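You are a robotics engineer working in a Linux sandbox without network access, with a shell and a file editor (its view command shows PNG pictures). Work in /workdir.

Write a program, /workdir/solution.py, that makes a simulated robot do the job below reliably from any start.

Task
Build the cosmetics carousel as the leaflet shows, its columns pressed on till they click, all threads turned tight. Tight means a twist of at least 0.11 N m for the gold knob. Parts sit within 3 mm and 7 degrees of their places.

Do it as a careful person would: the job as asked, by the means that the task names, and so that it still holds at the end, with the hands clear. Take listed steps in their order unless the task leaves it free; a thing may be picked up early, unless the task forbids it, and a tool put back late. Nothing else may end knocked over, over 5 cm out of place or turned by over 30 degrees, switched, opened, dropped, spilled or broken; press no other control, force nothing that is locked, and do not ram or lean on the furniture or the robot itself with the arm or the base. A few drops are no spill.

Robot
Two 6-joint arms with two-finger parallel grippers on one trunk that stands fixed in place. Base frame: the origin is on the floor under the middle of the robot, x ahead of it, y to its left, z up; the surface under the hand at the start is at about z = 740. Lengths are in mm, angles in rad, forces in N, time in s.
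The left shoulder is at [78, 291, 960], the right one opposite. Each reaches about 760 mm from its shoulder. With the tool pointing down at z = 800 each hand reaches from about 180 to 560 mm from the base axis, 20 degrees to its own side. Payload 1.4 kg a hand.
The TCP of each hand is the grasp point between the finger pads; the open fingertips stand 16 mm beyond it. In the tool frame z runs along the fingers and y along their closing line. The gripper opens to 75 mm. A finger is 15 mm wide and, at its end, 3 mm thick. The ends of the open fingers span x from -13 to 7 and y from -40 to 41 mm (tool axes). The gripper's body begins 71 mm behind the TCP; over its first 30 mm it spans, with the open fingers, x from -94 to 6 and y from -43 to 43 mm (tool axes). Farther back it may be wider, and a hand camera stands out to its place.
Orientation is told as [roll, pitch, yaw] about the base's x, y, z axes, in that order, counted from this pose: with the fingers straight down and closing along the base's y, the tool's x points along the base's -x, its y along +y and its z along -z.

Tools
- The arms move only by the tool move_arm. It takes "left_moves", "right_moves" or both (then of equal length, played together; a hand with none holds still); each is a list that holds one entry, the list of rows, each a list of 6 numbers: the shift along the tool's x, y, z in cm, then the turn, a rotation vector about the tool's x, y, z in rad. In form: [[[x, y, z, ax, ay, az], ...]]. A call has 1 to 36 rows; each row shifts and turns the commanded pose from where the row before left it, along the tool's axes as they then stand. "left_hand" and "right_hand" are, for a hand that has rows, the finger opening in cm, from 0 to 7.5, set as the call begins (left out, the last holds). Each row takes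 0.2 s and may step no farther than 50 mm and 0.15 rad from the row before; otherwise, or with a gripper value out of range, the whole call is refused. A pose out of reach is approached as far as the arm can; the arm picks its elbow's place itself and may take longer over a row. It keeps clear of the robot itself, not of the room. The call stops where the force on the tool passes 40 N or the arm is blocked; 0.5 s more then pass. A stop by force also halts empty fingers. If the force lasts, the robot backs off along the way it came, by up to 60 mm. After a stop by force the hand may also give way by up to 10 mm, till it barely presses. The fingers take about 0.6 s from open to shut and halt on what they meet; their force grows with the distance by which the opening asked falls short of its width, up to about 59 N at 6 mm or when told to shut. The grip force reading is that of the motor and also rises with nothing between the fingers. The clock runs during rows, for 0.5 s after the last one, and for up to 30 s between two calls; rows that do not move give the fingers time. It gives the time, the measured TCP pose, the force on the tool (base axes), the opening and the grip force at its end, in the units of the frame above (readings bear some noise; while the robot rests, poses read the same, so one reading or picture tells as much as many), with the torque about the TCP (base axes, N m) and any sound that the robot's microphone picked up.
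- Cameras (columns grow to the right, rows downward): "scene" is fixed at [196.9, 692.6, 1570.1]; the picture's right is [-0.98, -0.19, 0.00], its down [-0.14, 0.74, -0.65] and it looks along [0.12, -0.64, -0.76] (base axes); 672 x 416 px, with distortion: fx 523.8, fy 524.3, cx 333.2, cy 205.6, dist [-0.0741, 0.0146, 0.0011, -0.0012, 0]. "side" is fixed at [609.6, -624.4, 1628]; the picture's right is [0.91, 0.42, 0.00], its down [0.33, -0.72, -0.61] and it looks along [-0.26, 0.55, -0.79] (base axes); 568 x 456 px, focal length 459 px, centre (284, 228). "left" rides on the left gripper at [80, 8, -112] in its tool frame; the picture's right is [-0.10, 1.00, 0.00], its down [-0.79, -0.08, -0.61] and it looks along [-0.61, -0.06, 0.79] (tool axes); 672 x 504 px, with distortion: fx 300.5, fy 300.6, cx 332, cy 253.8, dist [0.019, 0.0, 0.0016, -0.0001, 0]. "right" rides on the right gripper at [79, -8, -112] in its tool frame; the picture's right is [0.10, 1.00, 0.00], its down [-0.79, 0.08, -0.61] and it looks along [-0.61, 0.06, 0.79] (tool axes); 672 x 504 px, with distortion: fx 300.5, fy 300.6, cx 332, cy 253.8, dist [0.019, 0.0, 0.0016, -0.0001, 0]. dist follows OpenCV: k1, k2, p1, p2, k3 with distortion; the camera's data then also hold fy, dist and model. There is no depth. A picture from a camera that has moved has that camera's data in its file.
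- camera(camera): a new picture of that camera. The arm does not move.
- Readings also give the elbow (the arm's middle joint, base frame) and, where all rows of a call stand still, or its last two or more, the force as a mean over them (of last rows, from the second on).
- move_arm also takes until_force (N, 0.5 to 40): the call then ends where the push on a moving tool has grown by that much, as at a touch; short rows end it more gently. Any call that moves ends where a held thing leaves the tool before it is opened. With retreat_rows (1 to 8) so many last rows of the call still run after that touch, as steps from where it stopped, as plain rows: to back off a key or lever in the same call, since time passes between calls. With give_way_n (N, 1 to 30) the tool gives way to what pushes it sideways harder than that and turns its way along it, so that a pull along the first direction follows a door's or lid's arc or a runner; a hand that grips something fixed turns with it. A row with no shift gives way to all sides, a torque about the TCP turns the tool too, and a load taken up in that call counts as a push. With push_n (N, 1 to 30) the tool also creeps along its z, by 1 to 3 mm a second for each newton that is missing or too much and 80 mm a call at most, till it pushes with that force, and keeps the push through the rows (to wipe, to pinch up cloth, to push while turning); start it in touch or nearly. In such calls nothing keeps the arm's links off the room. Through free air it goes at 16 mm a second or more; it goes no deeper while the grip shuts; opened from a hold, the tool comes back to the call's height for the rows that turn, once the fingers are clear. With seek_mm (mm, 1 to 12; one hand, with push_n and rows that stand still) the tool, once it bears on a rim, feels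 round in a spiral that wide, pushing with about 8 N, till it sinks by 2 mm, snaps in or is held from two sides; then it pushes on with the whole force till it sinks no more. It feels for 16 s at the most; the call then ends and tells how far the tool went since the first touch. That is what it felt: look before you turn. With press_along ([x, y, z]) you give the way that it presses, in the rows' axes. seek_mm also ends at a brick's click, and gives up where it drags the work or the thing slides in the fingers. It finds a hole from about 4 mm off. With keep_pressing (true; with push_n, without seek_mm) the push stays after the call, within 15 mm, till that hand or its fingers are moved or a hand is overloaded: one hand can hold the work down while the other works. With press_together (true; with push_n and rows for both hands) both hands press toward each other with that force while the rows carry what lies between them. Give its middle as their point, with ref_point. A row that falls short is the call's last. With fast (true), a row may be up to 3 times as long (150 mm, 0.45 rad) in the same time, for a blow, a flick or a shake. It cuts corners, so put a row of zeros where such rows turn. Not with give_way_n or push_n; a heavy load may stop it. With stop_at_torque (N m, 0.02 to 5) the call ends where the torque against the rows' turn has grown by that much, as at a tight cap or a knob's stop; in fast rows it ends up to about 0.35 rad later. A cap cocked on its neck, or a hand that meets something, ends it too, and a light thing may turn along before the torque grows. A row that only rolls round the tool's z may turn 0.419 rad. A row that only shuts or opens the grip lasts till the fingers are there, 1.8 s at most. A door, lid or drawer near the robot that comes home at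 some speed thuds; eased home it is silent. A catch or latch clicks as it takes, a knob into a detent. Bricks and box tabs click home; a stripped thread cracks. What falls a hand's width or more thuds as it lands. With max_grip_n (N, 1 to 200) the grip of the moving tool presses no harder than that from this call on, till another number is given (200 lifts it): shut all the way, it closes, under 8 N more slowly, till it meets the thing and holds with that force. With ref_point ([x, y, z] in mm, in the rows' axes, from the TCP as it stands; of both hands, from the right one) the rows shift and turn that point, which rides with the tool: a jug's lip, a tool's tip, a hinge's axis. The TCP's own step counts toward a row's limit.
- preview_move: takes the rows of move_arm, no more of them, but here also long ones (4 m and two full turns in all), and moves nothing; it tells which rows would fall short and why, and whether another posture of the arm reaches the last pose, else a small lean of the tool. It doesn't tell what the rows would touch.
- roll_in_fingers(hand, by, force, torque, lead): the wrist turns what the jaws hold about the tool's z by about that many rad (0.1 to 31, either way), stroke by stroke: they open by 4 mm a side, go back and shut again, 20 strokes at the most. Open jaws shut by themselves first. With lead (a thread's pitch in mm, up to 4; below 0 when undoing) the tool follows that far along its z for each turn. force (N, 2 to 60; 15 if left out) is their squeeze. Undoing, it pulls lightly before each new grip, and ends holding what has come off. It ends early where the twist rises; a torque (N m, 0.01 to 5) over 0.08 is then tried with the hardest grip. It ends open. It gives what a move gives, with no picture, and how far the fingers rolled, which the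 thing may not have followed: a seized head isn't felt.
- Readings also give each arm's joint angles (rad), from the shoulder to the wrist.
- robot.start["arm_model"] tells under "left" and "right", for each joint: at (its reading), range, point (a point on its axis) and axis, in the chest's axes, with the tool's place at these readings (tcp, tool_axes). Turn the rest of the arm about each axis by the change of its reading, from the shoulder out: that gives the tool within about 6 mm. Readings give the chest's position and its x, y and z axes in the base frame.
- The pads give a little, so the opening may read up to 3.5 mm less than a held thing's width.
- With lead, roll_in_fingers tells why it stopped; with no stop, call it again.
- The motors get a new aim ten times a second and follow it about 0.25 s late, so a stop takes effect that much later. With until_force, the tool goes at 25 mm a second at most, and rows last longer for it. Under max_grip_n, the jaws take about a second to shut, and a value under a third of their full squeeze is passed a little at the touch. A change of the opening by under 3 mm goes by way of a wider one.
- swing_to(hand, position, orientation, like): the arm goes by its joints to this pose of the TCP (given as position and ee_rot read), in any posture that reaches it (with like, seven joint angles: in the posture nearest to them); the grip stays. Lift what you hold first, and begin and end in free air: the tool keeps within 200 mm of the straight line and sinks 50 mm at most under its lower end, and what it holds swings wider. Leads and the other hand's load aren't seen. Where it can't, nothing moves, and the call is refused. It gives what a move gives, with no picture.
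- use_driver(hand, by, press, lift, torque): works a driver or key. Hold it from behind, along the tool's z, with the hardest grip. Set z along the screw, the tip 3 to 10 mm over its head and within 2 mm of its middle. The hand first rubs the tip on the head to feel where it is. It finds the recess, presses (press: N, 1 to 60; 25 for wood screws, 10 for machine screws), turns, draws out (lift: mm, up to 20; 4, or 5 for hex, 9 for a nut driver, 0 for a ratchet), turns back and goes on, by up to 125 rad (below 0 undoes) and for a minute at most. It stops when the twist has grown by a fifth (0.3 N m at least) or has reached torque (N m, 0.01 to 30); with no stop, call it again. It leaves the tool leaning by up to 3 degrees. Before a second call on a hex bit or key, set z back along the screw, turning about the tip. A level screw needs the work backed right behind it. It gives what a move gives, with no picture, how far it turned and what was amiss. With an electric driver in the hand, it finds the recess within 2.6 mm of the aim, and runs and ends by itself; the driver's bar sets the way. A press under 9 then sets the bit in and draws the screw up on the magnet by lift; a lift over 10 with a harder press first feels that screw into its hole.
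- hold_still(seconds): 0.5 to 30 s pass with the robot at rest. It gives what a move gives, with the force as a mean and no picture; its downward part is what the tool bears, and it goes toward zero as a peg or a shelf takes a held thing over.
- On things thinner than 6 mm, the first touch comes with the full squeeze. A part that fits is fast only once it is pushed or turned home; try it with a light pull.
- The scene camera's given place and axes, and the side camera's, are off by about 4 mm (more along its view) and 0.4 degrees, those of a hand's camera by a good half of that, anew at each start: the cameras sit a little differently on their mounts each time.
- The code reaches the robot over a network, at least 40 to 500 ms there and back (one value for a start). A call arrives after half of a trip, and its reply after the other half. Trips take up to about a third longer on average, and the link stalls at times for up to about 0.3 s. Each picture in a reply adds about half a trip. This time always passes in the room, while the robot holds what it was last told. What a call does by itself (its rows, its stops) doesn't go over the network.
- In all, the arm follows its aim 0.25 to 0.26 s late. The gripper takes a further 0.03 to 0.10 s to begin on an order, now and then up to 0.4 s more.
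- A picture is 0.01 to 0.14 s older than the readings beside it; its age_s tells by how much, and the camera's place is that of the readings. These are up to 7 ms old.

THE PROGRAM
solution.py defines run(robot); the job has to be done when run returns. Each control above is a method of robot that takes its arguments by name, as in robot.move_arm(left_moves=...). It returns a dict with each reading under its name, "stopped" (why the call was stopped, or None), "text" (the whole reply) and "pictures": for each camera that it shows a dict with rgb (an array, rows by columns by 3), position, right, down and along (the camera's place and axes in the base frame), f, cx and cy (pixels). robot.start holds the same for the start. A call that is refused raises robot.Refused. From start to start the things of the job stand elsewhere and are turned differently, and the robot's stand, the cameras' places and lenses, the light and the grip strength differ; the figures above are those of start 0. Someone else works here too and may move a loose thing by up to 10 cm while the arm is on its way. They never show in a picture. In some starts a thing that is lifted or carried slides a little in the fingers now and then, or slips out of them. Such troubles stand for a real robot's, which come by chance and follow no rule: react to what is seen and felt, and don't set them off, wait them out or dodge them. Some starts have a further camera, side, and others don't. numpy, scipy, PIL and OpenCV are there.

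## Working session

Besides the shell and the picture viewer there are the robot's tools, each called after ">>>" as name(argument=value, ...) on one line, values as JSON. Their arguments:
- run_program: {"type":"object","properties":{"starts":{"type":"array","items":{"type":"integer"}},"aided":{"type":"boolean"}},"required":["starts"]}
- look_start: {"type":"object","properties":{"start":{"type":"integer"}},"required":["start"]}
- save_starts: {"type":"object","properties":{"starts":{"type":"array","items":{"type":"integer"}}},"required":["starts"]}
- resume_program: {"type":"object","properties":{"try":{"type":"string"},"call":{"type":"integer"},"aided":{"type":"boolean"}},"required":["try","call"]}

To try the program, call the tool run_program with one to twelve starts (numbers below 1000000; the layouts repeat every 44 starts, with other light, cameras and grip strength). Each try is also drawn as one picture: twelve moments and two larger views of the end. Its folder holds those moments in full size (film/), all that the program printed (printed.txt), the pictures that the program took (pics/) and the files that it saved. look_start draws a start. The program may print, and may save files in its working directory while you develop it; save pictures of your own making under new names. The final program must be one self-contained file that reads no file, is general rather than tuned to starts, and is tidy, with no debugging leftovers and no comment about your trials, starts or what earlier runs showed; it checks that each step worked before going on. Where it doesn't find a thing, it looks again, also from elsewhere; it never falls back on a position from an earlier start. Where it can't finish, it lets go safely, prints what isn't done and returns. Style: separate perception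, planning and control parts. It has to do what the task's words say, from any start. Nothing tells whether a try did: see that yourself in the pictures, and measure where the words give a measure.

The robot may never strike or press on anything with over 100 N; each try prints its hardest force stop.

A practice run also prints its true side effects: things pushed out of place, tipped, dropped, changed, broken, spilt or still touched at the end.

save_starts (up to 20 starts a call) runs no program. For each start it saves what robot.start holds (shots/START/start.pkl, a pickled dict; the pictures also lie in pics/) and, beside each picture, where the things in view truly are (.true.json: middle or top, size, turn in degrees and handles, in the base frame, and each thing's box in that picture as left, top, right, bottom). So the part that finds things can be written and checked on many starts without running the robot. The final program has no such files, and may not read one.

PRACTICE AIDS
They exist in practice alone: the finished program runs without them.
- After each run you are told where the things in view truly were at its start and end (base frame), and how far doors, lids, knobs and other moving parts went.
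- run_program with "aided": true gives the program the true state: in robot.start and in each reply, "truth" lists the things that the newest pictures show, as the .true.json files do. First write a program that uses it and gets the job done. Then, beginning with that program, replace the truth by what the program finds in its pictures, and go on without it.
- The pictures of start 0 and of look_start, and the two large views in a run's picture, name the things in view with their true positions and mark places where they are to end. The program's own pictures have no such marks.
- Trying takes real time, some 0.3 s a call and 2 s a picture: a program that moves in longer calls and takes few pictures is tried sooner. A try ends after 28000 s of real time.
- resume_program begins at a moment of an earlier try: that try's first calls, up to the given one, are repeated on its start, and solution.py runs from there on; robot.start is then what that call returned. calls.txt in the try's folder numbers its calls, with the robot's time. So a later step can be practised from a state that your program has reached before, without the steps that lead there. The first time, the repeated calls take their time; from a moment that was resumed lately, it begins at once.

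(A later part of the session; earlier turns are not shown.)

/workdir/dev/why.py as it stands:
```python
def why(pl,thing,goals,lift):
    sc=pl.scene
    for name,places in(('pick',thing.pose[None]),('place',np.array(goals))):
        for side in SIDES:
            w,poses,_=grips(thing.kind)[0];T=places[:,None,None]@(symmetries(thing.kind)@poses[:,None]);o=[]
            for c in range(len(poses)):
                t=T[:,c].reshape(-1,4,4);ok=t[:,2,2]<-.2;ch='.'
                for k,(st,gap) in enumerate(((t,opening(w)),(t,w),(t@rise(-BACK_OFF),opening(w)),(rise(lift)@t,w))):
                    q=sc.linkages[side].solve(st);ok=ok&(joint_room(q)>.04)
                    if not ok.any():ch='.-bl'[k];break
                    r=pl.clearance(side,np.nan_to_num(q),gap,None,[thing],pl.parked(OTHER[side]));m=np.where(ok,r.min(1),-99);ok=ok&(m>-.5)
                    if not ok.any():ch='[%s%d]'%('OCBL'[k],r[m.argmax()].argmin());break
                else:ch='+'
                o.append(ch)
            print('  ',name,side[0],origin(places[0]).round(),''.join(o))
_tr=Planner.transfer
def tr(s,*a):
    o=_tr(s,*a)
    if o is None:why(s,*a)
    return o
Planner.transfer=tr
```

```bash
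cd /workdir; cat dev/src/e_planning.py
```

```text
# ======================================================================================
# Planning
# ======================================================================================

LEAFLET_GAP, LEAFLET_SLOPE, WALL_GAP = 38.0, 1.0, 170.0  # how the room closes in beyond the mat
BRUSH = 1.5  # how far a plan may take the fingertips into the mat or the table
BACK_OFF = 45.0  # how far the open hand stands back from a grip
HEEDED = 30.0  # things farther off than this are no concern
REGRIP_COST = 6.0
STROKE_STEP = 0.1


def opening(width):
    """How far the fingers open for a thing of this width."""
    return min(75.0, width + (17 if width > 10 else 13))


def symmetries(kind):
    return turn(Z, np.arange(0, 2 * np.pi - 0.01, kind.period or np.pi / 12))


def grips(kind):
    """The ways to hold a kind of part: each a width, tool poses in the part's axes, and a drawback."""
    height, width, _ = kind.hold
    all_round = pointing(0, np.radians(np.arange(-180, 180, 3.75 if kind is KNOB else 7.5))) @ shift(-PAD)
    from_above = all_round[all_round[:, 2, 2] < -0.3]
    ways = [(width, rise(height) @ (all_round if kind in (*COLUMNS, KNOB) else from_above), 0)]
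    if kind in COLUMNS:
        ways += [(width, rise(0.6 * height) @ all_round, 0.2), (width, rise(6) @ all_round, 1)]
    if kind in DIVIDERS:
        ways.append((width, shift([kind.shape.corners[:, 0].min() + 14, 0, height + 2]) @ from_above, 0.5))
    if kind is KNOB:
        ways.append((15, rise(2) @ all_round[all_round[:, 2, 2] > 0.6], 2))
    if kind is SHORT_COLUMN:
        end_to_end = shift(kind.shape.centre) @ turn(X, [[QUARTER], [-QUARTER]]) @ all_round
        ways.append((49, end_to_end.reshape(-1, 4, 4), 1))
    return ways


def behind(centres, radii, eyes, points):
    """For each eye, which of the points any of the balls hides."""
    rays, offsets = eyes[:, None] - points, centres - points[:, None]
    along = np.einsum("epi,pbi->epb", unit(rays), offsets)
    return np.any((along > 0) & (along < norm(rays)[..., None]) & (norm(offsets) ** 2 - along ** 2 < radii ** 2), axis=-1)


def shortest_way(costs, start, goal):
    """The nodes along the cheapest way through a table of costs; None if there is no way."""
    total, before = dijkstra(np.where(np.isfinite(costs), costs + 1e-6, 0), indices=start, return_predecessors=True)
    if np.isinf(total[goal]):
        return None
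    way = [goal]
    while way[0] != start:
        way.insert(0, before[way[0]])
    return way


@dataclass
class Transfer:
    """How to pick a thing up, and where to set it down for a new grip if it can't go straight home."""
    side: str
    grip: np.ndarray
    width: float
    skew: float = 0.0  # by how much the hand comes askew; the thing turns square as the fingers close
    roll: float = 0.0  # the same about the hand's own axis
    stopover: np.ndarray = None

    def tool(self, pose):
        """The tool's pose for taking the thing at this pose."""
        tool = pose @ self.grip @ turn(Z, self.roll)
        return spun(tool, placed(tool, [PAD])[..., 0, :], self.skew) if self.skew else tool

    @property
    def span(self):
        return self.width + 38 * abs(self.skew) + 5 * abs(self.roll)


class Planner:
    """Chooses grips, postures and routes. It moves nothing."""

    def __init__(self, scene):
        self.scene = scene
        self.ghosts = []
        self.shunned = {side: [] for side in SIDES}  # poses of the tool at which something went wrong

    @contextmanager
    def imagining(self, poses, ghosts=()):
        """Lets plans be made as if things had other poses, or further bodies stood there."""
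        actual = {thing: thing.pose for thing in poses}
        for thing in poses:
            thing.pose = poses[thing]
        self.ghosts = list(ghosts)
        yield
        self.ghosts = []
        for thing in poses:
            thing.pose = actual[thing]

    def azimuth(self, side, point):
        return np.arctan2(*(point - origin(self.scene.linkages[side].base))[1::-1])

    def posture(self, side, radius, inward, height, heading=0.0, tilt=0.15):
        """A posture told from the arm's own base, with angles counted toward the robot's middle."""
        linkage, sense = self.scene.arms[side].nominal, -SIDES[side]
        over_base = shift([*origin(linkage.base)[:2], height]) @ turn(Z, sense * inward)
        return linkage.solve(over_base @ shift([radius, 0, 0]) @ pointing(sense * heading, tilt))

    def parked(self, side):
        return self.posture(side, 250, -0.5, 1030)

    def overlook(self, side, spot, heading):
        """A posture well above everything from which the hand's camera has a spot of the table before it."""
        linkage = self.scene.arms[side].nominal
        for height, tilt in itertools.product((190, 270, 350), np.arange(0.1, 1.2, 0.1)):
            turned = pointing(self.azimuth(side, spot) + heading, tilt)
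            q = linkage.solve(shift(spot) @ turned @ shift([30, 0, -height / np.cos(tilt) - 30 * np.tan(tilt)]))
            if joint_room(q) > 0.1 and self.room(*robot_balls(linkage, q, 75)).min() > 20:
                return q
        return self.parked(side)

    def room(self, centres, radii, ignore=()):
        """How far each ball stays from the table, the leaflets, the wall and the things."""
        mat, mat_pose = self.scene.mat
        height = centres[..., 2] - TABLE_TOP
        short = mat.corners[:, 0].max() - (centres - origin(mat_pose)) @ mat_pose[:3, 0]
        leaflet = (short + LEAFLET_GAP) * np.sin(LEAFLET_SLOPE) + height * np.cos(LEAFLET_SLOPE)
        room = np.min([height + BRUSH, leaflet, short + WALL_GAP], axis=0)
        for shape, pose in self.scene.bodies(but=ignore) + self.ghosts + [(mat, rise(-BRUSH) @ mat_pose)]:
            corners, margin = placed(pose, shape.corners), (radii + HEEDED)[..., None]
            near = np.all((centres > corners.min(axis=0) - margin) & (centres < corners.max(axis=0) + margin), -1)
            if near.any():
                room[near] = np.minimum(room[near], shape.distance(placed(inverse(pose), centres[near])))
        return np.minimum(room - radii, HEEDED)

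    def clearance(self, side, q, gap, load=None, ignore=(), other_q=None, berth=10):
        """How far each ball of an arm stays from everything, from a berth round the other arm, and from
        where the robot would stop it as too near itself."""
        centres, radii = robot_balls(self.scene.linkages[side], q, gap, load)
        room = self.room(centres, radii, [*ignore, self.scene.held(side)])
        other = self.scene.arms[OTHER[side]]
        others, other_radii = robot_balls(other.nominal, other.q if other_q is None else other_q, other.gap)
        apart = (cdist(centres.reshape(-1, 3), others) - other_radii).min(axis=1).reshape(room.shape)
        as_read = robot_balls(self.scene.arms[side].nominal, q, gap, load)[0]
        return np.min([room, apart - radii - berth, PLATFORM.distance(as_read) - radii - 5 * (radii < 15)], axis=0)

    def strain(self, side, tools, gap, load=None, ignore=()):
        """How awkward each pose of the tool is; infinite where the arm can't take it."""
        strain = np.full(tools.shape[:-2], np.inf)
        able = tools[..., 2, 2] < -0.2
        q = self.scene.linkages[side].solve(tools[able])
        able[able] = within = joint_room(q) > 0.04
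        if within.any():
            q = q[within]
            room = self.clearance(side, q, gap, load, ignore, self.parked(OTHER[side]))
            cost = (np.arccos(-tools[able][:, 2, 2].clip(-1, 1)) / 0.7) ** 2 + 0.15 * norm(q[:, 4:]) ** 2
            cost += np.exp(-joint_room(q) / 0.15)
            cost += (6 + 18 * q[:, 3] ** 2) * np.exp((JOINT_LOW[2] - q[:, 2]) / 0.22)  # a stretched arm shakes
            cost += 0.15 * np.exp(-np.maximum(room, 0) / 6).sum(axis=1)
            strain[able] = np.where(room.min(axis=1) > -0.5, cost, np.inf)
        return strain

    def handling(self, side, thing, tools, width, lift):
        """How awkward it is to take or leave the thing with each pose of the tool."""
        cost = self.strain(side, tools, opening(width), ignore=[thing])
        for station, gap in ((tools, width), (tools @ rise(-BACK_OFF), opening(width)), (rise(lift) @ tools, width)):
            able = np.isfinite(cost)
            cost[able] += 0.2 * self.strain(side, station[able], gap, ignore=[thing])
        for tool in self.shunned[side]:
            cost += 4 * np.exp(-np.sum(((tools - tool) / [0.5, 0.5, 0.5, 80]) ** 2, axis=(-2, -1)))
        return cost

    def options(self, thing, places, lift, skew=0.0, roll=0.0, high=0.0):
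        """The cost of each kind of grip at each place, and those grips as they suit the first place.
        The hand may come askew, or take hold higher up than it should."""
        costs, transfers = [], []
        turns = inverse(places[0]) @ rise(high) @ places[0] @ symmetries(thing.kind)
        for side, (width, poses, drawback) in itertools.product(SIDES, grips(thing.kind)):
            every = Transfer(side, turns @ poses[:, None], width, skew * (width < 30), roll)
            cost = self.handling(side, thing, every.tool(places[:, None, None]), every.span, lift)
            costs.append(cost.min(axis=2) + drawback + 4 * abs(skew) + 40 * abs(roll) + 0.4 * high)
            transfers += [replace(every, grip=alike[best]) for alike, best in zip(every.grip, cost[0].argmin(axis=1))]
        return np.hstack(costs), transfers

    def pickings(self, thing, lift):
        """The cost of each kind of grip on the thing where it is, and those grips."""
        skews = (0, 0.35, -0.35, 0.7, -0.7, 1, -1) if thing.kind in COLUMNS else (0,)
        rolls = (0, 0.3, -0.3, 0.6, -0.6) if thing.kind is KNOB else (0,)
        highs = (0, 3.5) if thing.kind is KNOB else (0, 5) if lean_of(thing.pose) > 0.8 else (0,)
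        costs, transfers = zip(*(self.options(thing, thing.pose[None], lift, *variant)
                                 for variant in itertools.product(skews, rolls, highs)))
        costs = np.vstack(costs)
        return costs.min(axis=0), [transfers[best][i] for i, best in enumerate(costs.argmin(axis=0))]

    def stopovers(self, thing):
        """Poses in which the thing could rest on free parts of the mat."""
        mat, mat_pose = self.scene.mat
        size = thing.shape.size
        half_x, half_y = mat.corners.max(axis=0)[:2] - 0.5 * size - 15
        spots = placed(mat_pose, np.transpose(grid(np.linspace(-half_x, half_x, 21),
                                                   np.linspace(-half_y, half_y, 45), [MAT_TOP + 3])))
        free = np.min([shape.distance(placed(inverse(pose) @ rise([0, 25]), spots))
                       for shape, pose in self.scene.bodies(but=[thing]) + self.ghosts], axis=(0, 1)) - size
        chosen = []
        while len(chosen) < 8 and free.max() > 4:
            chosen.append(spots[free.argmax()] - 3 * UP)
            free[norm(spots - chosen[-1]) < 90] = 0
        tips = (0, 90, 180) if thing.kind in (*COLUMNS, KNOB) else (0,)
        rests = np.concatenate([resting(range(0, 360 if tip == 90 or thing.kind in DIVIDERS else 90, 30), [tip]) for tip in tips])
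        return (shift(np.reshape(chosen, (-1, 1, 3))) @ grounded(thing.shape, rests)).reshape(-1, 4, 4)

    def transfer(self, thing, goals, lift):
        """The first step of the best way to bring the thing to one of the goals; None if there is none."""
        costs, transfers = self.pickings(thing, lift)
        places, costs = [thing.pose, goals[0]], np.array([costs, self.options(thing, goals, lift)[0].min(axis=0)])
        if costs.sum(axis=0).min() > (8 if thing.kind in DIVIDERS else 2) * REGRIP_COST:
            places = np.r_[places, self.stopovers(thing)]
            costs = np.r_[costs, self.options(thing, places, 25)[0][2:]]
        hops = np.array([(cost + costs).min(axis=1) for cost in costs]) + REGRIP_COST
        way = shortest_way(hops, 0, 1)
        if way is None:
            return None
        best = transfers[np.argmin(costs[0] + costs[way[1]])]
        return replace(best, stopover=places[way[1]] if len(way) > 2 else None)

    def in_the_way(self, thing, tower):
        """Whether a tower that is yet to be built would cover the thing, or make it hard to take."""
        apart = norm(placed(inverse(tower[1]) @ thing.pose, thing.shape.corners)[:, :2]).min()
        with self.imagining({}, [tower]):
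            later = self.pickings(thing, 25)[0].min()
        return apart < tower[0].corners[:, 0].max() + 7 or later > self.pickings(thing, 25)[0].min() + REGRIP_COST

    def feasible(self, thing, goals, lift, poses):
        """Whether a thing could be taken where it is and left at a goal, if others had these poses."""
        with self.imagining(poses):
            return np.isfinite(self.pickings(thing, lift)[0].min() + self.options(thing, goals, lift)[0].min())

    def asides(self, thing, tower):
        """Transfers to where the thing is out of the tower's way, those first that leave it handiest."""
        now, transfers = self.pickings(thing, 25)
        with self.imagining({}, [tower]):
            places = np.r_[[thing.pose], self.stopovers(thing)]
            there = self.options(thing, places, 25)[0]
        costs = (now + there).min(axis=1) + there.min(axis=1) + REGRIP_COST * lean_of(places)
        return [replace(transfers[np.argmin(now + there[i])], stopover=places[i])
                for i in np.argsort(costs) if i and np.isfinite(costs[i])]

    def turning(self, thing, goals, lift, carousel):
        """The first part of a turn of the carousel that makes the thing's goals on it much easier to
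        reach, and a grip on the carousel's top part to do that with; None if there is none."""
        top, centre = carousel[0], origin(carousel[0].pose)
        width, holds, _ = grips(top.kind)[0]
        holds = np.concatenate(symmetries(top.kind)[:, None] @ holds)
        sides = [side for side in SIDES if side != thing.holder]
        taking = None if thing.holder else self.pickings(thing, lift)[0]

        def turned(angle):
            return self.imagining({part: spun(part.pose, centre, angle) for part in carousel})

        def reaching(angle):
            with turned(angle):
                if thing.holder:
                    return self.leavings(thing, spun(goals, centre, angle), lift)[0].min()
                leaving = self.options(thing, spun(goals, centre, angle), lift)[0]
                return min((taking + leaving).min(), 3 * (leaving.min() + REGRIP_COST))

        def holding(angle):
            with turned(angle):
                return np.array([self.handling(side, top, top.pose @ holds, width, 0) for side in sides])

        if reaching(0) < 1.3 * REGRIP_COST:
            return None
        whole = min(np.arange(-7, 8) * 0.42, key=lambda angle: reaching(angle) + abs(angle) + 2 * bool(angle))
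        for angle in whole / np.arange(1, 5) if whole and np.isfinite(reaching(whole)) else ():
            costs = holding(0) + holding(angle / 2) + holding(angle)
            if costs.min() < 8 * REGRIP_COST:
                side, hold = np.unravel_index(costs.argmin(), costs.shape)
                return angle, Transfer(sides[side], holds[hold], width)
        return None

    def screwing(self, knob, dividers):
        """How one hand holds the carousel by a divider while the other strokes the knob round as far as
        it can: that divider, the hold on it, and the stroke as the tool's poses about the knob's head.
        None if there is no way."""
        head, best, best_score = placed(knob.pose, [KNOB.hold[0] * UP])[0], None, -np.inf
        outer_corner = shift(TALL_DIVIDER.shape.corners.max(axis=0) * [1, 0, 1] - [9, 0, 18])
        pinches = outer_corner @ pointing(np.pi, np.radians(np.arange(35, 70, 4))) @ shift(-PAD)
        pinches = np.concatenate(symmetries(TALL_DIVIDER)[:, None] @ pinches)
        for side, other in OTHER.items():
            headings = self.azimuth(side, head) + STROKE_STEP * np.arange(16, -17, -1)
            tilts = np.radians(np.arange(0, 76, 7.5))
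            turns = pointing(headings, tilts[:, None]) @ shift(-MID_PAD)
            q = self.scene.linkages[side].solve(shift(head) @ turns)
            able = (joint_room(q) > 0.15) & (q[..., 2] > 0.7)
            for divider in dividers:
                costs = self.handling(other, divider, divider.pose @ pinches, TALL_DIVIDER.hold[1], 0)
                for pinch, cost in zip(pinches[np.isfinite(costs)], costs[np.isfinite(costs)]):
                    free, holding = able.copy(), self.scene.linkages[other].solve(divider.pose @ pinch)
                    free[able] = self.clearance(side, q[able], opening(KNOB.hold[1]), None, [knob], holding).min(1) > 3
                    for tilt, row, free_row in zip(tilts, turns, free):
                        stretches = np.cumsum(~free_row)
                        stroke = row[free_row & (stretches == np.bincount(stretches, free_row).argmax())]
                        score = np.log(len(stroke) + 1) - 0.5 * tilt ** 2 - 0.02 * cost
                        if len(stroke) > 6 and score > best_score:
                            best, best_score = (divider, Transfer(other, pinch, TALL_DIVIDER.hold[1]), stroke), score
        return best

    def leavings(self, thing, goals, lift):
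        """The cost of leaving a held thing, as it sits in the fingers, in each way at each goal; and those poses."""
        poses = np.array(goals)[:, None] @ symmetries(thing.kind)
        width = self.scene.arms[thing.holder].gap + 2
        tools = poses @ inverse(thing.pose)
        return np.minimum(self.handling(thing.holder, thing, rise(3) @ tools, width, lift - 3),
                          self.strain(thing.holder, rise(lift) @ tools, width) + 30), poses

    def placing(self, thing, goals, lift):
        """The best of the goals for a held thing, and its index."""
        cost, poses = self.leavings(thing, goals, lift)
        best = np.unravel_index(cost.argmin(), cost.shape)
        return (poses[best], best[0]) if np.isfinite(cost[best]) else (None, None)

    def straight(self, side, q, by):
        """Postures that shift the tool along a straight line, as far as it reaches."""
        linkage = self.scene.linkages[side]
        line = linkage.solve(shift(np.linspace(0, 1, 7)[:, None] * by) @ linkage.tool(q))
        return np.r_[[q], line[1:][np.cumprod(joint_room(line[1:]) > 0.02) > 0]]

    def route(self, side, goal, gap, sidesteps=(0,)):
        """Postures that lead the arm and what it holds to the goal, clear of everything; or None."""
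        linkage, start = self.scene.linkages[side], self.scene.arms[side].q
        load = self.scene.held(side)
        nodes = [start, goal, self.parked(side)]
        detours = np.transpose(grid([0, -60, -150], sidesteps, [0, 35, 80, 150, 240]))[1:]
        for tool in linkage.tool(np.array([start, goal])):
            nodes.extend(linkage.solve(shift(placed(turn(Z, self.azimuth(side, origin(tool))), detours)) @ tool))
        nodes = np.array(nodes[:2] + [q for q in nodes[2:] if joint_room(q) > 0.04])
        tightest = min(0.0, self.clearance(side, nodes[:2], gap, load).min() - 1)
        lengths = cdist(*[nodes * [500, 500, 450, 250, 180, 100]] * 2)
        costs, checked = lengths + 60, set()
        while way := shortest_way(costs, 0, 1):
            unchecked = set(itertools.pairwise(way)) - checked
            if not unchecked:
                return nodes[way[1:]]
            for a, b in unchecked:
                postures = np.linspace(nodes[a], nodes[b], int(lengths[a, b] / 15) + 3)
                room = self.clearance(side, postures, gap, load).min(axis=1)
                crowding = 25 * lengths[a, b] * np.mean((1 - room / HEEDED) ** 3)
                costs[a, b] += crowding if room.min() > tightest else np.inf
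            checked |= unchecked
        return self.route(side, goal, gap, (0, -110, 110)) if len(sidesteps) == 1 else None

    def viewpoint(self, view, points, turns, near, used=(), along=np.zeros(3)):
        """A posture from which the hand that took this view would see the points well: with one of the
        tool's turns, not far from the posture near, away from eyes already used, and looking along a
        given line if it can. None if none does."""
        side, arm, linkage = view.side, self.scene.arms[view.side], self.scene.linkages[view.side]
        load, middle = self.scene.held(side), points.mean(axis=0)
        mask = view.beside_fingers.copy()
        if load:
            view.cover(mask, placed(linkage.tool(view.q) @ load.pose, load.shape.corners))
        mask = cv2.blur(mask, (41, 41), borderType=cv2.BORDER_CONSTANT)
        across, down, distance = grid([-0.75, -0.4, 0, 0.4, 0.75], [-0.55, -0.3, 0], [170, 220, 280, 360, 460])
        sights = unit(np.c_[across, down, np.ones(len(down))]) * distance[:, None]
        tools = (shift(middle) @ turns[:, None] @ shift(-placed(linkage.mount, sights))).reshape(-1, 4, 4)
        q = linkage.solve(tools)
        q = q[joint_room(q) > 0.06]
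        q = q[self.clearance(side, q, arm.gap, load, berth=45).min(axis=1, initial=HEEDED) > 18]
        if not len(q):
            return None
        cameras, other = linkage.camera(q), self.scene.arms[OTHER[side]]
        eyes = origin(cameras)
        shown = sample(mask, view.project(placed(view.pose @ inverse(cameras), points)))
        shown *= ~behind(*robot_balls(self.scene.linkages[other.side], other.q, other.gap), eyes, points)
        cost = norm(eyes - middle) / 300 + 0.35 * norm(q - near) - 1.5 * np.abs(unit(eyes - middle) @ along)
        for eye in used:
            cost += 1.5 * np.exp(-(norm(unit(eyes - middle) - unit(eye - middle)) / 0.3) ** 2)
        best = np.argsort(cost - 3 * shown.mean(axis=1))[:60]
        for i, (shape, pose) in itertools.product(best, self.scene.bodies(but=[load])):
            if shape.distance(placed(inverse(pose), [middle]))[0] > 5:
                local = placed(inverse(pose), np.r_[[eyes[i]], points])
                shown[i] *= ~shape.hides(local[0], local[1:])
        if not load:
            cost[best] += 2 * (self.clearance(side, np.linspace(arm.q, q[best], 8)[2:], arm.gap).min(axis=(0, 2)) < 5)
        return q[min(best, key=lambda i: cost[i] - 3 * shown[i].mean())]

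    def last_turns(self, side, carried, goal, girth):
        """How the shoulder's lift and the wrist alone must turn to bring a pose that the tool carries
        to the goal. girth tells how much its turn about the upright counts."""
        arm, linkage = self.scene.arms[side], self.scene.linkages[side]
        joints, weight = [1, 3, 4, 5], np.array([1, 1, 1, 10, 10, girth])
        change = np.zeros(6)
        for _ in range(3):
            pose = linkage.tool(arm.q + change, arm.slack) @ carried
            rows = linkage.jacobian(arm.q + change, origin(pose))[:, joints] * weight[:, None]
            miss = twist_between(pose, goal) * weight
            change[joints] += np.linalg.solve(rows.T @ rows + 25 * np.eye(4), rows.T @ miss - 25 * change[joints])
        return change
```

```bash
cd /workdir; ls runs | cut -c1-3 | uniq -c | tr '\n' ' '; grep -l -i -E "crack|strip" runs/*/printed.txt runs/*/trace.txt; grep -l roll_in runs/*/calls.txt; grep -c TOR runs/*/trace.txt | grep -v ':0'; grep -n "KNOB\b" dev/src/c_parts.py; grep -n -A8 "def knob" dev/src/c_parts.py; cat dev/kn.py | head -30
```

```text
      1 004       1 005       1 006       2 007       2 008       6 009       2 010      12 011       3 012       4 013       6 014      12 015      12 016      12 017 runs/014_start1/calls.txt
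runs/014_start3/calls.txt
runs/014_start6/calls.txt
runs/014_start0/trace.txt:20
runs/014_start14/trace.txt:4
runs/014_start3/trace.txt:5
runs/014_start4/trace.txt:20
runs/014_start6/trace.txt:5
runs/015_start44/trace.txt:21
runs/015_start45/trace.txt:20
runs/015_start46/trace.txt:19
runs/015_start48/trace.txt:26
runs/015_start50/trace.txt:22
runs/015_start52/trace.txt:17
runs/015_start53/trace.txt:22
runs/016_start4412/trace.txt:11
runs/016_start4413/trace.txt:12
runs/016_start4417/trace.txt:9
runs/016_start4418/trace.txt:12
runs/016_start4419/trace.txt:10
runs/016_start4420/trace.txt:15
runs/016_start4437/trace.txt:8
runs/017_start8814/trace.txt:5
runs/017_start8816/trace.txt:11
runs/017_start8823/trace.txt:14
runs/017_start8824/trace.txt:14
runs/017_start8832/trace.txt:13
254:KNOB = Kind("gold knob", knob_shape(), KNOB_RESTS, (12, 8, 28), (19, 27, 0.2), 0)
167:def knob_shape():
168-    head = [(10.3 + 3.1 * np.cos(a), 14.4 + 3.7 * np.sin(a)) for a in np.linspace(-QUARTER, 0, 4)]
169-    head += [(10.3 + 3.1 * np.cos(a), 22.8 + 2.1 * np.sin(a)) for a in np.linspace(0, QUARTER, 4)]
170-    shape = Shape("gold").turned([(7.5, 10.7), *head, (0, 24.9)], 40)
171-    shape.turned([(3.5, 0), (7.5, 0), (7.5, 10.7)], 24, weight=0.8)
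172-    shape.line([3.4, -1, 0], [3.4, 1, 0], -UP, [-1, 0, 0], 1, 0.3, bright=True, copies=16)
173-    return shape.tube(0, 7.5, 0, 10.7).tube(0, 12.2, 12.2, 24).done()
174-
175-
# kn.py RUN... : repeats the survey's search for the knob
exec(open('/workdir/dev/sh.py').read());exec(open('/workdir/dev/rs.py').read().split('\n',2)[2])
ims=[]
_s=stem_turned
def stem_turned(p,v):
    import inspect;src=inspect.getsource(_s).replace('    return poses[','    print("dark %.2f"%darkness.max(),end=" ")\n    return poses[').replace('stem_turned','f');g=dict(globals());exec(src,g);return g['f'](p,v)
for run in sys.argv[1:]:
    L=load(run);E=[e for e in L if 'state' in e];sc=restore(L,E[0]).scene;views=[]
    for k in SIDES:sc.arms[k].q=Planner(sc).parked(k)
    for e in L:
        if e['call']=='camera' and e['n']<E[0]['n']:
            a=sc.arms[e['side']];q=a.q;vars(a).update(q=e['q'],slack=e['slack'],gap=e['gap']);views.append(sc.view(e['side'],pic(run,e,e['side'])));a.q=q
    t=sc.things[-1];t.pose=None;sc.search([t],sorted(views,key=lambda v:v.side))
    n=int(run.split('start')[1])%44;S=pickle.load(open(f'/workdir/dev/sur/{n}.sur','rb'));S['poses'][-1]=t.pose;pickle.dump(S,open(f'/workdir/dev/sur/{n}.sur','wb'))
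    c=placed(inverse(sc.mat[1])@t.pose,t.shape.edges[:,:3]);gap=(c[:,0]-sc.mat[0].boxes[0][1][0]-(c[:,2]-740)/np.tan(1)).max()
    print(run,origin(t.pose).round(),'lean %.0f low %.0f gap %.0f'%(np.degrees(lean_of(t.pose)),c[:,2].min(),gap),flush=True)
    if lean_of(t.pose)>.3:ims+=crops(sc,views,t)
if ims:sheet(ims,8)
```

View /workdir/runs/017_start8823/film.png

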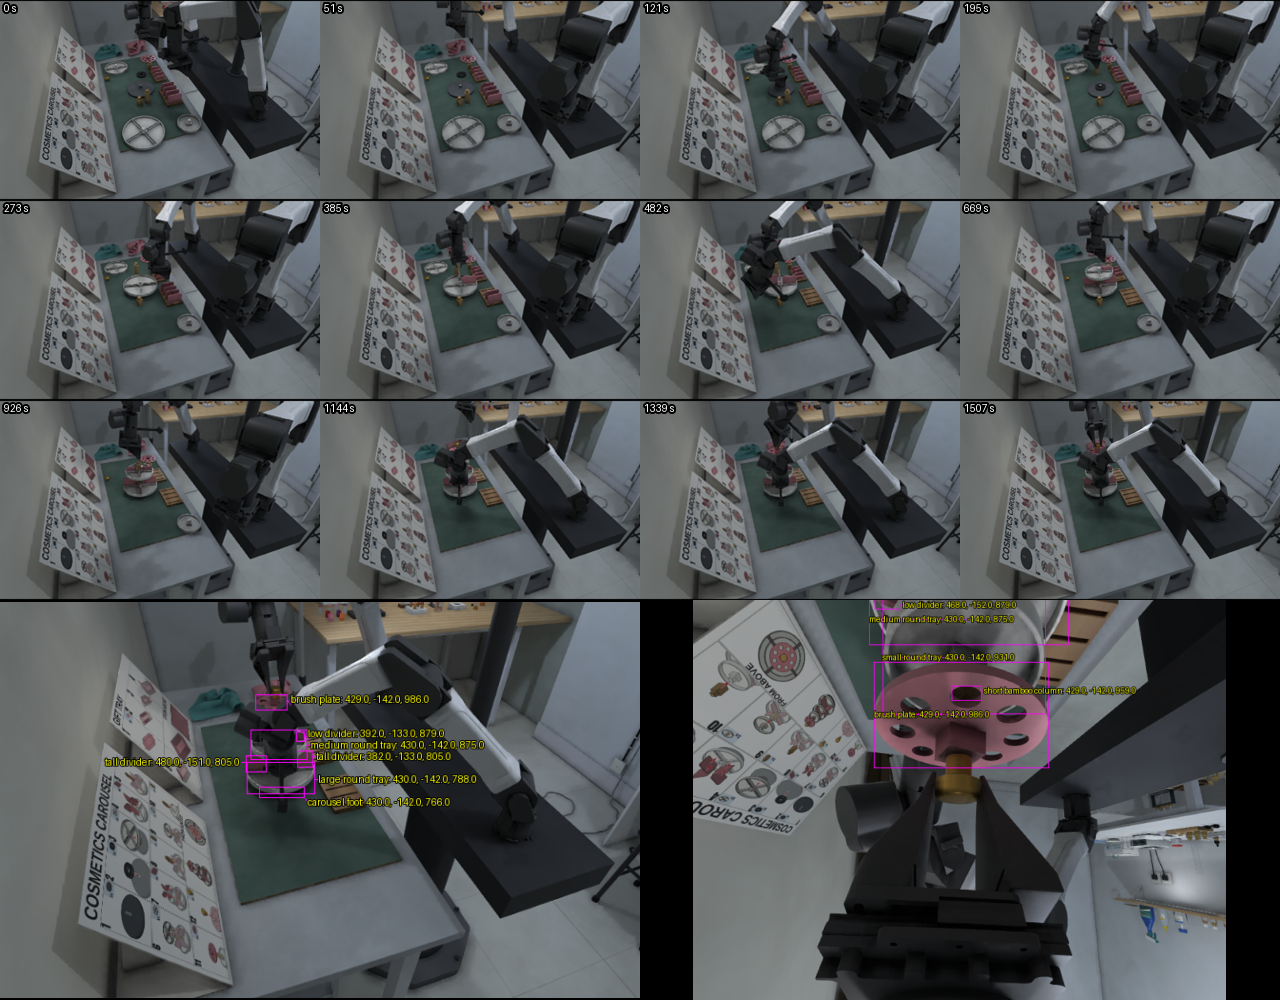

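```bash
cd /workdir; for r in 014_start0 014_start4 015_start44 015_start48 015_start50 015_start53; do echo == $r; grep -E "KNOB|TOR|TROUBLE|REPLY" runs/$r/trace.txt | tail -9 | cut -d' ' -f2- | cut -c1-120 | tr '\n' ';' | sed 's/  */ /g'; echo; done; (/usr/bin/time -v python dev/mock.py 38 2>&1 | grep -E "cpu|Maximum res") ; cat dev/off.py
```

```text
== 014_start0
398s TOR 0 [1. 0. 2.] [ 0. -2. -2. 10. -2. -0.];424s TOR 6 [-1. -0. 2.] [ 3. 2. -4. 8. -7. 3.];450s TOR 1 [-0. -0. 2.] [ 1. -1. -1. 8. 7. 6.];475s TOR 4 [2. 1. 2.] [-7. -2. 0. 9. 9. -7.];502s TOR -2 [-0. 0. 1.] [ 2. -7. -8. 4. 7. 4.];518s TOR 4 [ 1. -1. 6.] [ 4. -15. -7. 15. 10. 8.];535s TOR 17 [ 1. -0. 11.] [ 1. -16. -9. 15. 8. 24.];551s TOR 22 [ 2. -0. 17.] [ 1. -7. 3. -8. -1. 31.];567s TOR 17 [ 1. -1. 17.] [ 2. -8. 5. -2. 6. 30.];
== 014_start4
410s TOR -2 [2. 0. 3.] [ 3. -3. 8. -12. 26. -2.];437s TOR 7 [ 2. -0. 2.] [-1. -4. -3. 5. 8. 1.];464s TOR -1 [ 0. -0. 0.] [-1. -2. -2. 8. 15. -1.];490s TOR 0 [-1. 0. 2.] [-0. -3. -2. 2. 10. -5.];517s TOR 4 [0. 1. 3.] [ 1. -11. -7. 5. -5. 5.];534s TOR 10 [ 2. -0. 6.] [ -1. -17. -6. 13. -8. 9.];551s TOR 18 [-1. 0. 13.] [ 0. -13. -8. 7. -5. 23.];567s TOR 21 [ 0. -0. 16.] [ -2. -3. -6. -11. -5. 29.];583s TOR 34 [-2. 0. 16.] [ -3. -2. -7. -13. 6. 37.];
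== 015_start44
1496s TROUBLE the right arm stopped: stopped in row 28 (right hand): the held thing left the tool; the commanded pose is;1547s REPLY {'heard': 'snap'} stopped in row 25 (right hand): the held thing left the tool; the commanded pose is now ;1548s TROUBLE the right arm stopped: stopped in row 25 (right hand): the held thing left the tool; the commanded pose is;1599s TOR -6 6;1600s REPLY {'heard': 'pop, pop'} None;1600s KNOB True [ 0.03 -0.11 -0.49];1615s REPLY {'heard': 'snap'} stopped in row 25 (right hand): the held thing left the tool; the commanded pose is now ;1616s TROUBLE the right arm stopped: stopped in row 25 (right hand): the held thing left the tool; the commanded pose is;1621s TROUBLE the gold knob is not tight;
== 015_start48
1526s REPLY {'heard': 'snap'} None;1527s TOR -49 9;1528s REPLY {'heard': 'pop, pop, pop'} None;1528s KNOB True [-0.51 -0.84 -1.15];1541s REPLY {'heard': 'snap, snap'} stopped in row 22 (right hand): the held thing left the tool; the commanded pose i;1542s TROUBLE the right arm stopped: stopped in row 22 (right hand): the held thing left the tool; the commanded pose is;1594s REPLY {'heard': 'pop, pop'} stopped in row 28 (right hand): the held thing left the tool; the commanded pose is ;1594s TROUBLE the right arm stopped: stopped in row 28 (right hand): the held thing left the tool; the commanded pose is;1605s TROUBLE the gold knob is not tight;
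== 015_start50
1449s TROUBLE the tall divider is not where it was;1486s REPLY {'heard': 'snap, snap'} None;1487s TOR -44 2;1488s REPLY {'heard': 'pop, pop'} None;1488s KNOB True [-0.32 0.07 0. ];1503s REPLY {} stopped in row 24 (right hand): the held thing left the tool; the commanded pose is now the measured on;1503s REPLY {'heard': 'snap'} None;1503s TROUBLE the right arm stopped: stopped in row 24 (right hand): the held thing left the tool; the commanded pose is;1513s TROUBLE the gold knob is not tight;
== 015_start53
1477s REPLY {'heard': 'snap'} stopped in row 27 (right hand): the held thing left the tool; the commanded pose is now ;1478s TROUBLE the right arm stopped: stopped in row 27 (right hand): the held thing left the tool; the commanded pose is;1531s REPLY {'heard': 'snap'} None;1532s TOR 11 0;1533s REPLY {'heard': 'pop'} None;1533s KNOB True [ 0.5 -0.48 0. ];1549s REPLY {'heard': 'snap, pop'} stopped in row 25 (right hand): the held thing left the tool; the commanded pose is;1550s TROUBLE the right arm stopped: stopped in row 25 (right hand): the held thing left the tool; the commanded pose is;1560s TROUBLE the gold knob is not tight;
import sys,os,warnings;warnings.simplefilter("ignore");os.environ["OMP_NUM_THREADS"]=os.environ["OPENBLAS_NUM_THREADS"]="1";sys.path.insert(0,'/workdir/dev')
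src=''.join(open(f'/workdir/dev/src/{f}').read() for f in sorted(os.listdir('/workdir/dev/src')) if f.endswith('.py'))
open('/tmp/sol_%d.py'%os.getpid(),'w').write(src);exec(compile(src,'/tmp/sol_%d.py'%os.getpid(),'exec'))
import pickle,glob,time,types
from PIL import Image
np.set_printoptions(precision=2,suppress=True,linewidth=190)
def load(run):
    L=pickle.load(open(f'/workdir/runs/{run}/log.pkl','rb'))
    F=sorted([f for f in glob.glob(f'/workdir/runs/{run}/pics/*.png') if '/000_' not in f],key=lambda f:int(os.path.basename(f).split('_')[0]))
    C=[e for e in L if e['call']=='camera']
    for e,f in zip(C,F[-len(C):]):e['file']=f
    return L
def pic(run,e,side):
    return dict(e['out']['pictures'][side],rgb=np.array(Image.open(e.get('file',f"/workdir/runs/{run}/pics/000_{side}.png")).convert('RGB')))
def draw(view,bodies,sc=2,mask=True):
    im=cv2.resize((255*(view.rgb/255)**.7*((.7+.3*view.open[...,None]) if mask else 1)).astype(np.uint8),None,fx=sc,fy=sc,interpolation=cv2.INTER_CUBIC)
    for i,(sh,T) in enumerate(bodies):
        if len(sh.edges):
            e=view.visible_edges(sh,T,bodies[:i]+bodies[i+1:])[0]
            for u in view.project(placed(T,e[:,:3])): cv2.circle(im,tuple(np.round(((u+.5)*sc-.5)*16).astype(int)),10,(255,255,0) if sh.colour not in('gold','bamboo') else (0,255,255),-1,cv2.LINE_AA,4)
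    return im
def sheet(ims,cols,out='/workdir/dev/m.png'):
    ims=list(ims)+[np.zeros_like(ims[0])]*(-len(ims)%cols)
    Image.fromarray(np.vstack([np.hstack(ims[i:i+cols]) for i in range(0,len(ims),cols)])).save(out)
TN={'foot':'carousel foot','large tray':'large round tray','medium tray':'medium round tray','small tray':'small round tray','long column':'long bamboo column','short column':'short bamboo column'}
def err(t,truth,pose=None):
    pose=t.pose if pose is None else pose
    c=placed(pose,[t.shape.centre])[0];n=t.kind.name
    if 'rack' in n: C=[np.mean([x['centre'] for x in truth if x['name']==n[8:-1]],0)-[0,0,2]]
    else: C=[np.array(x['centre']) for x in truth if x['name']==TN.get(n,n)]
    return min([c-x for x in C],key=norm) if C else c*np.nan
```

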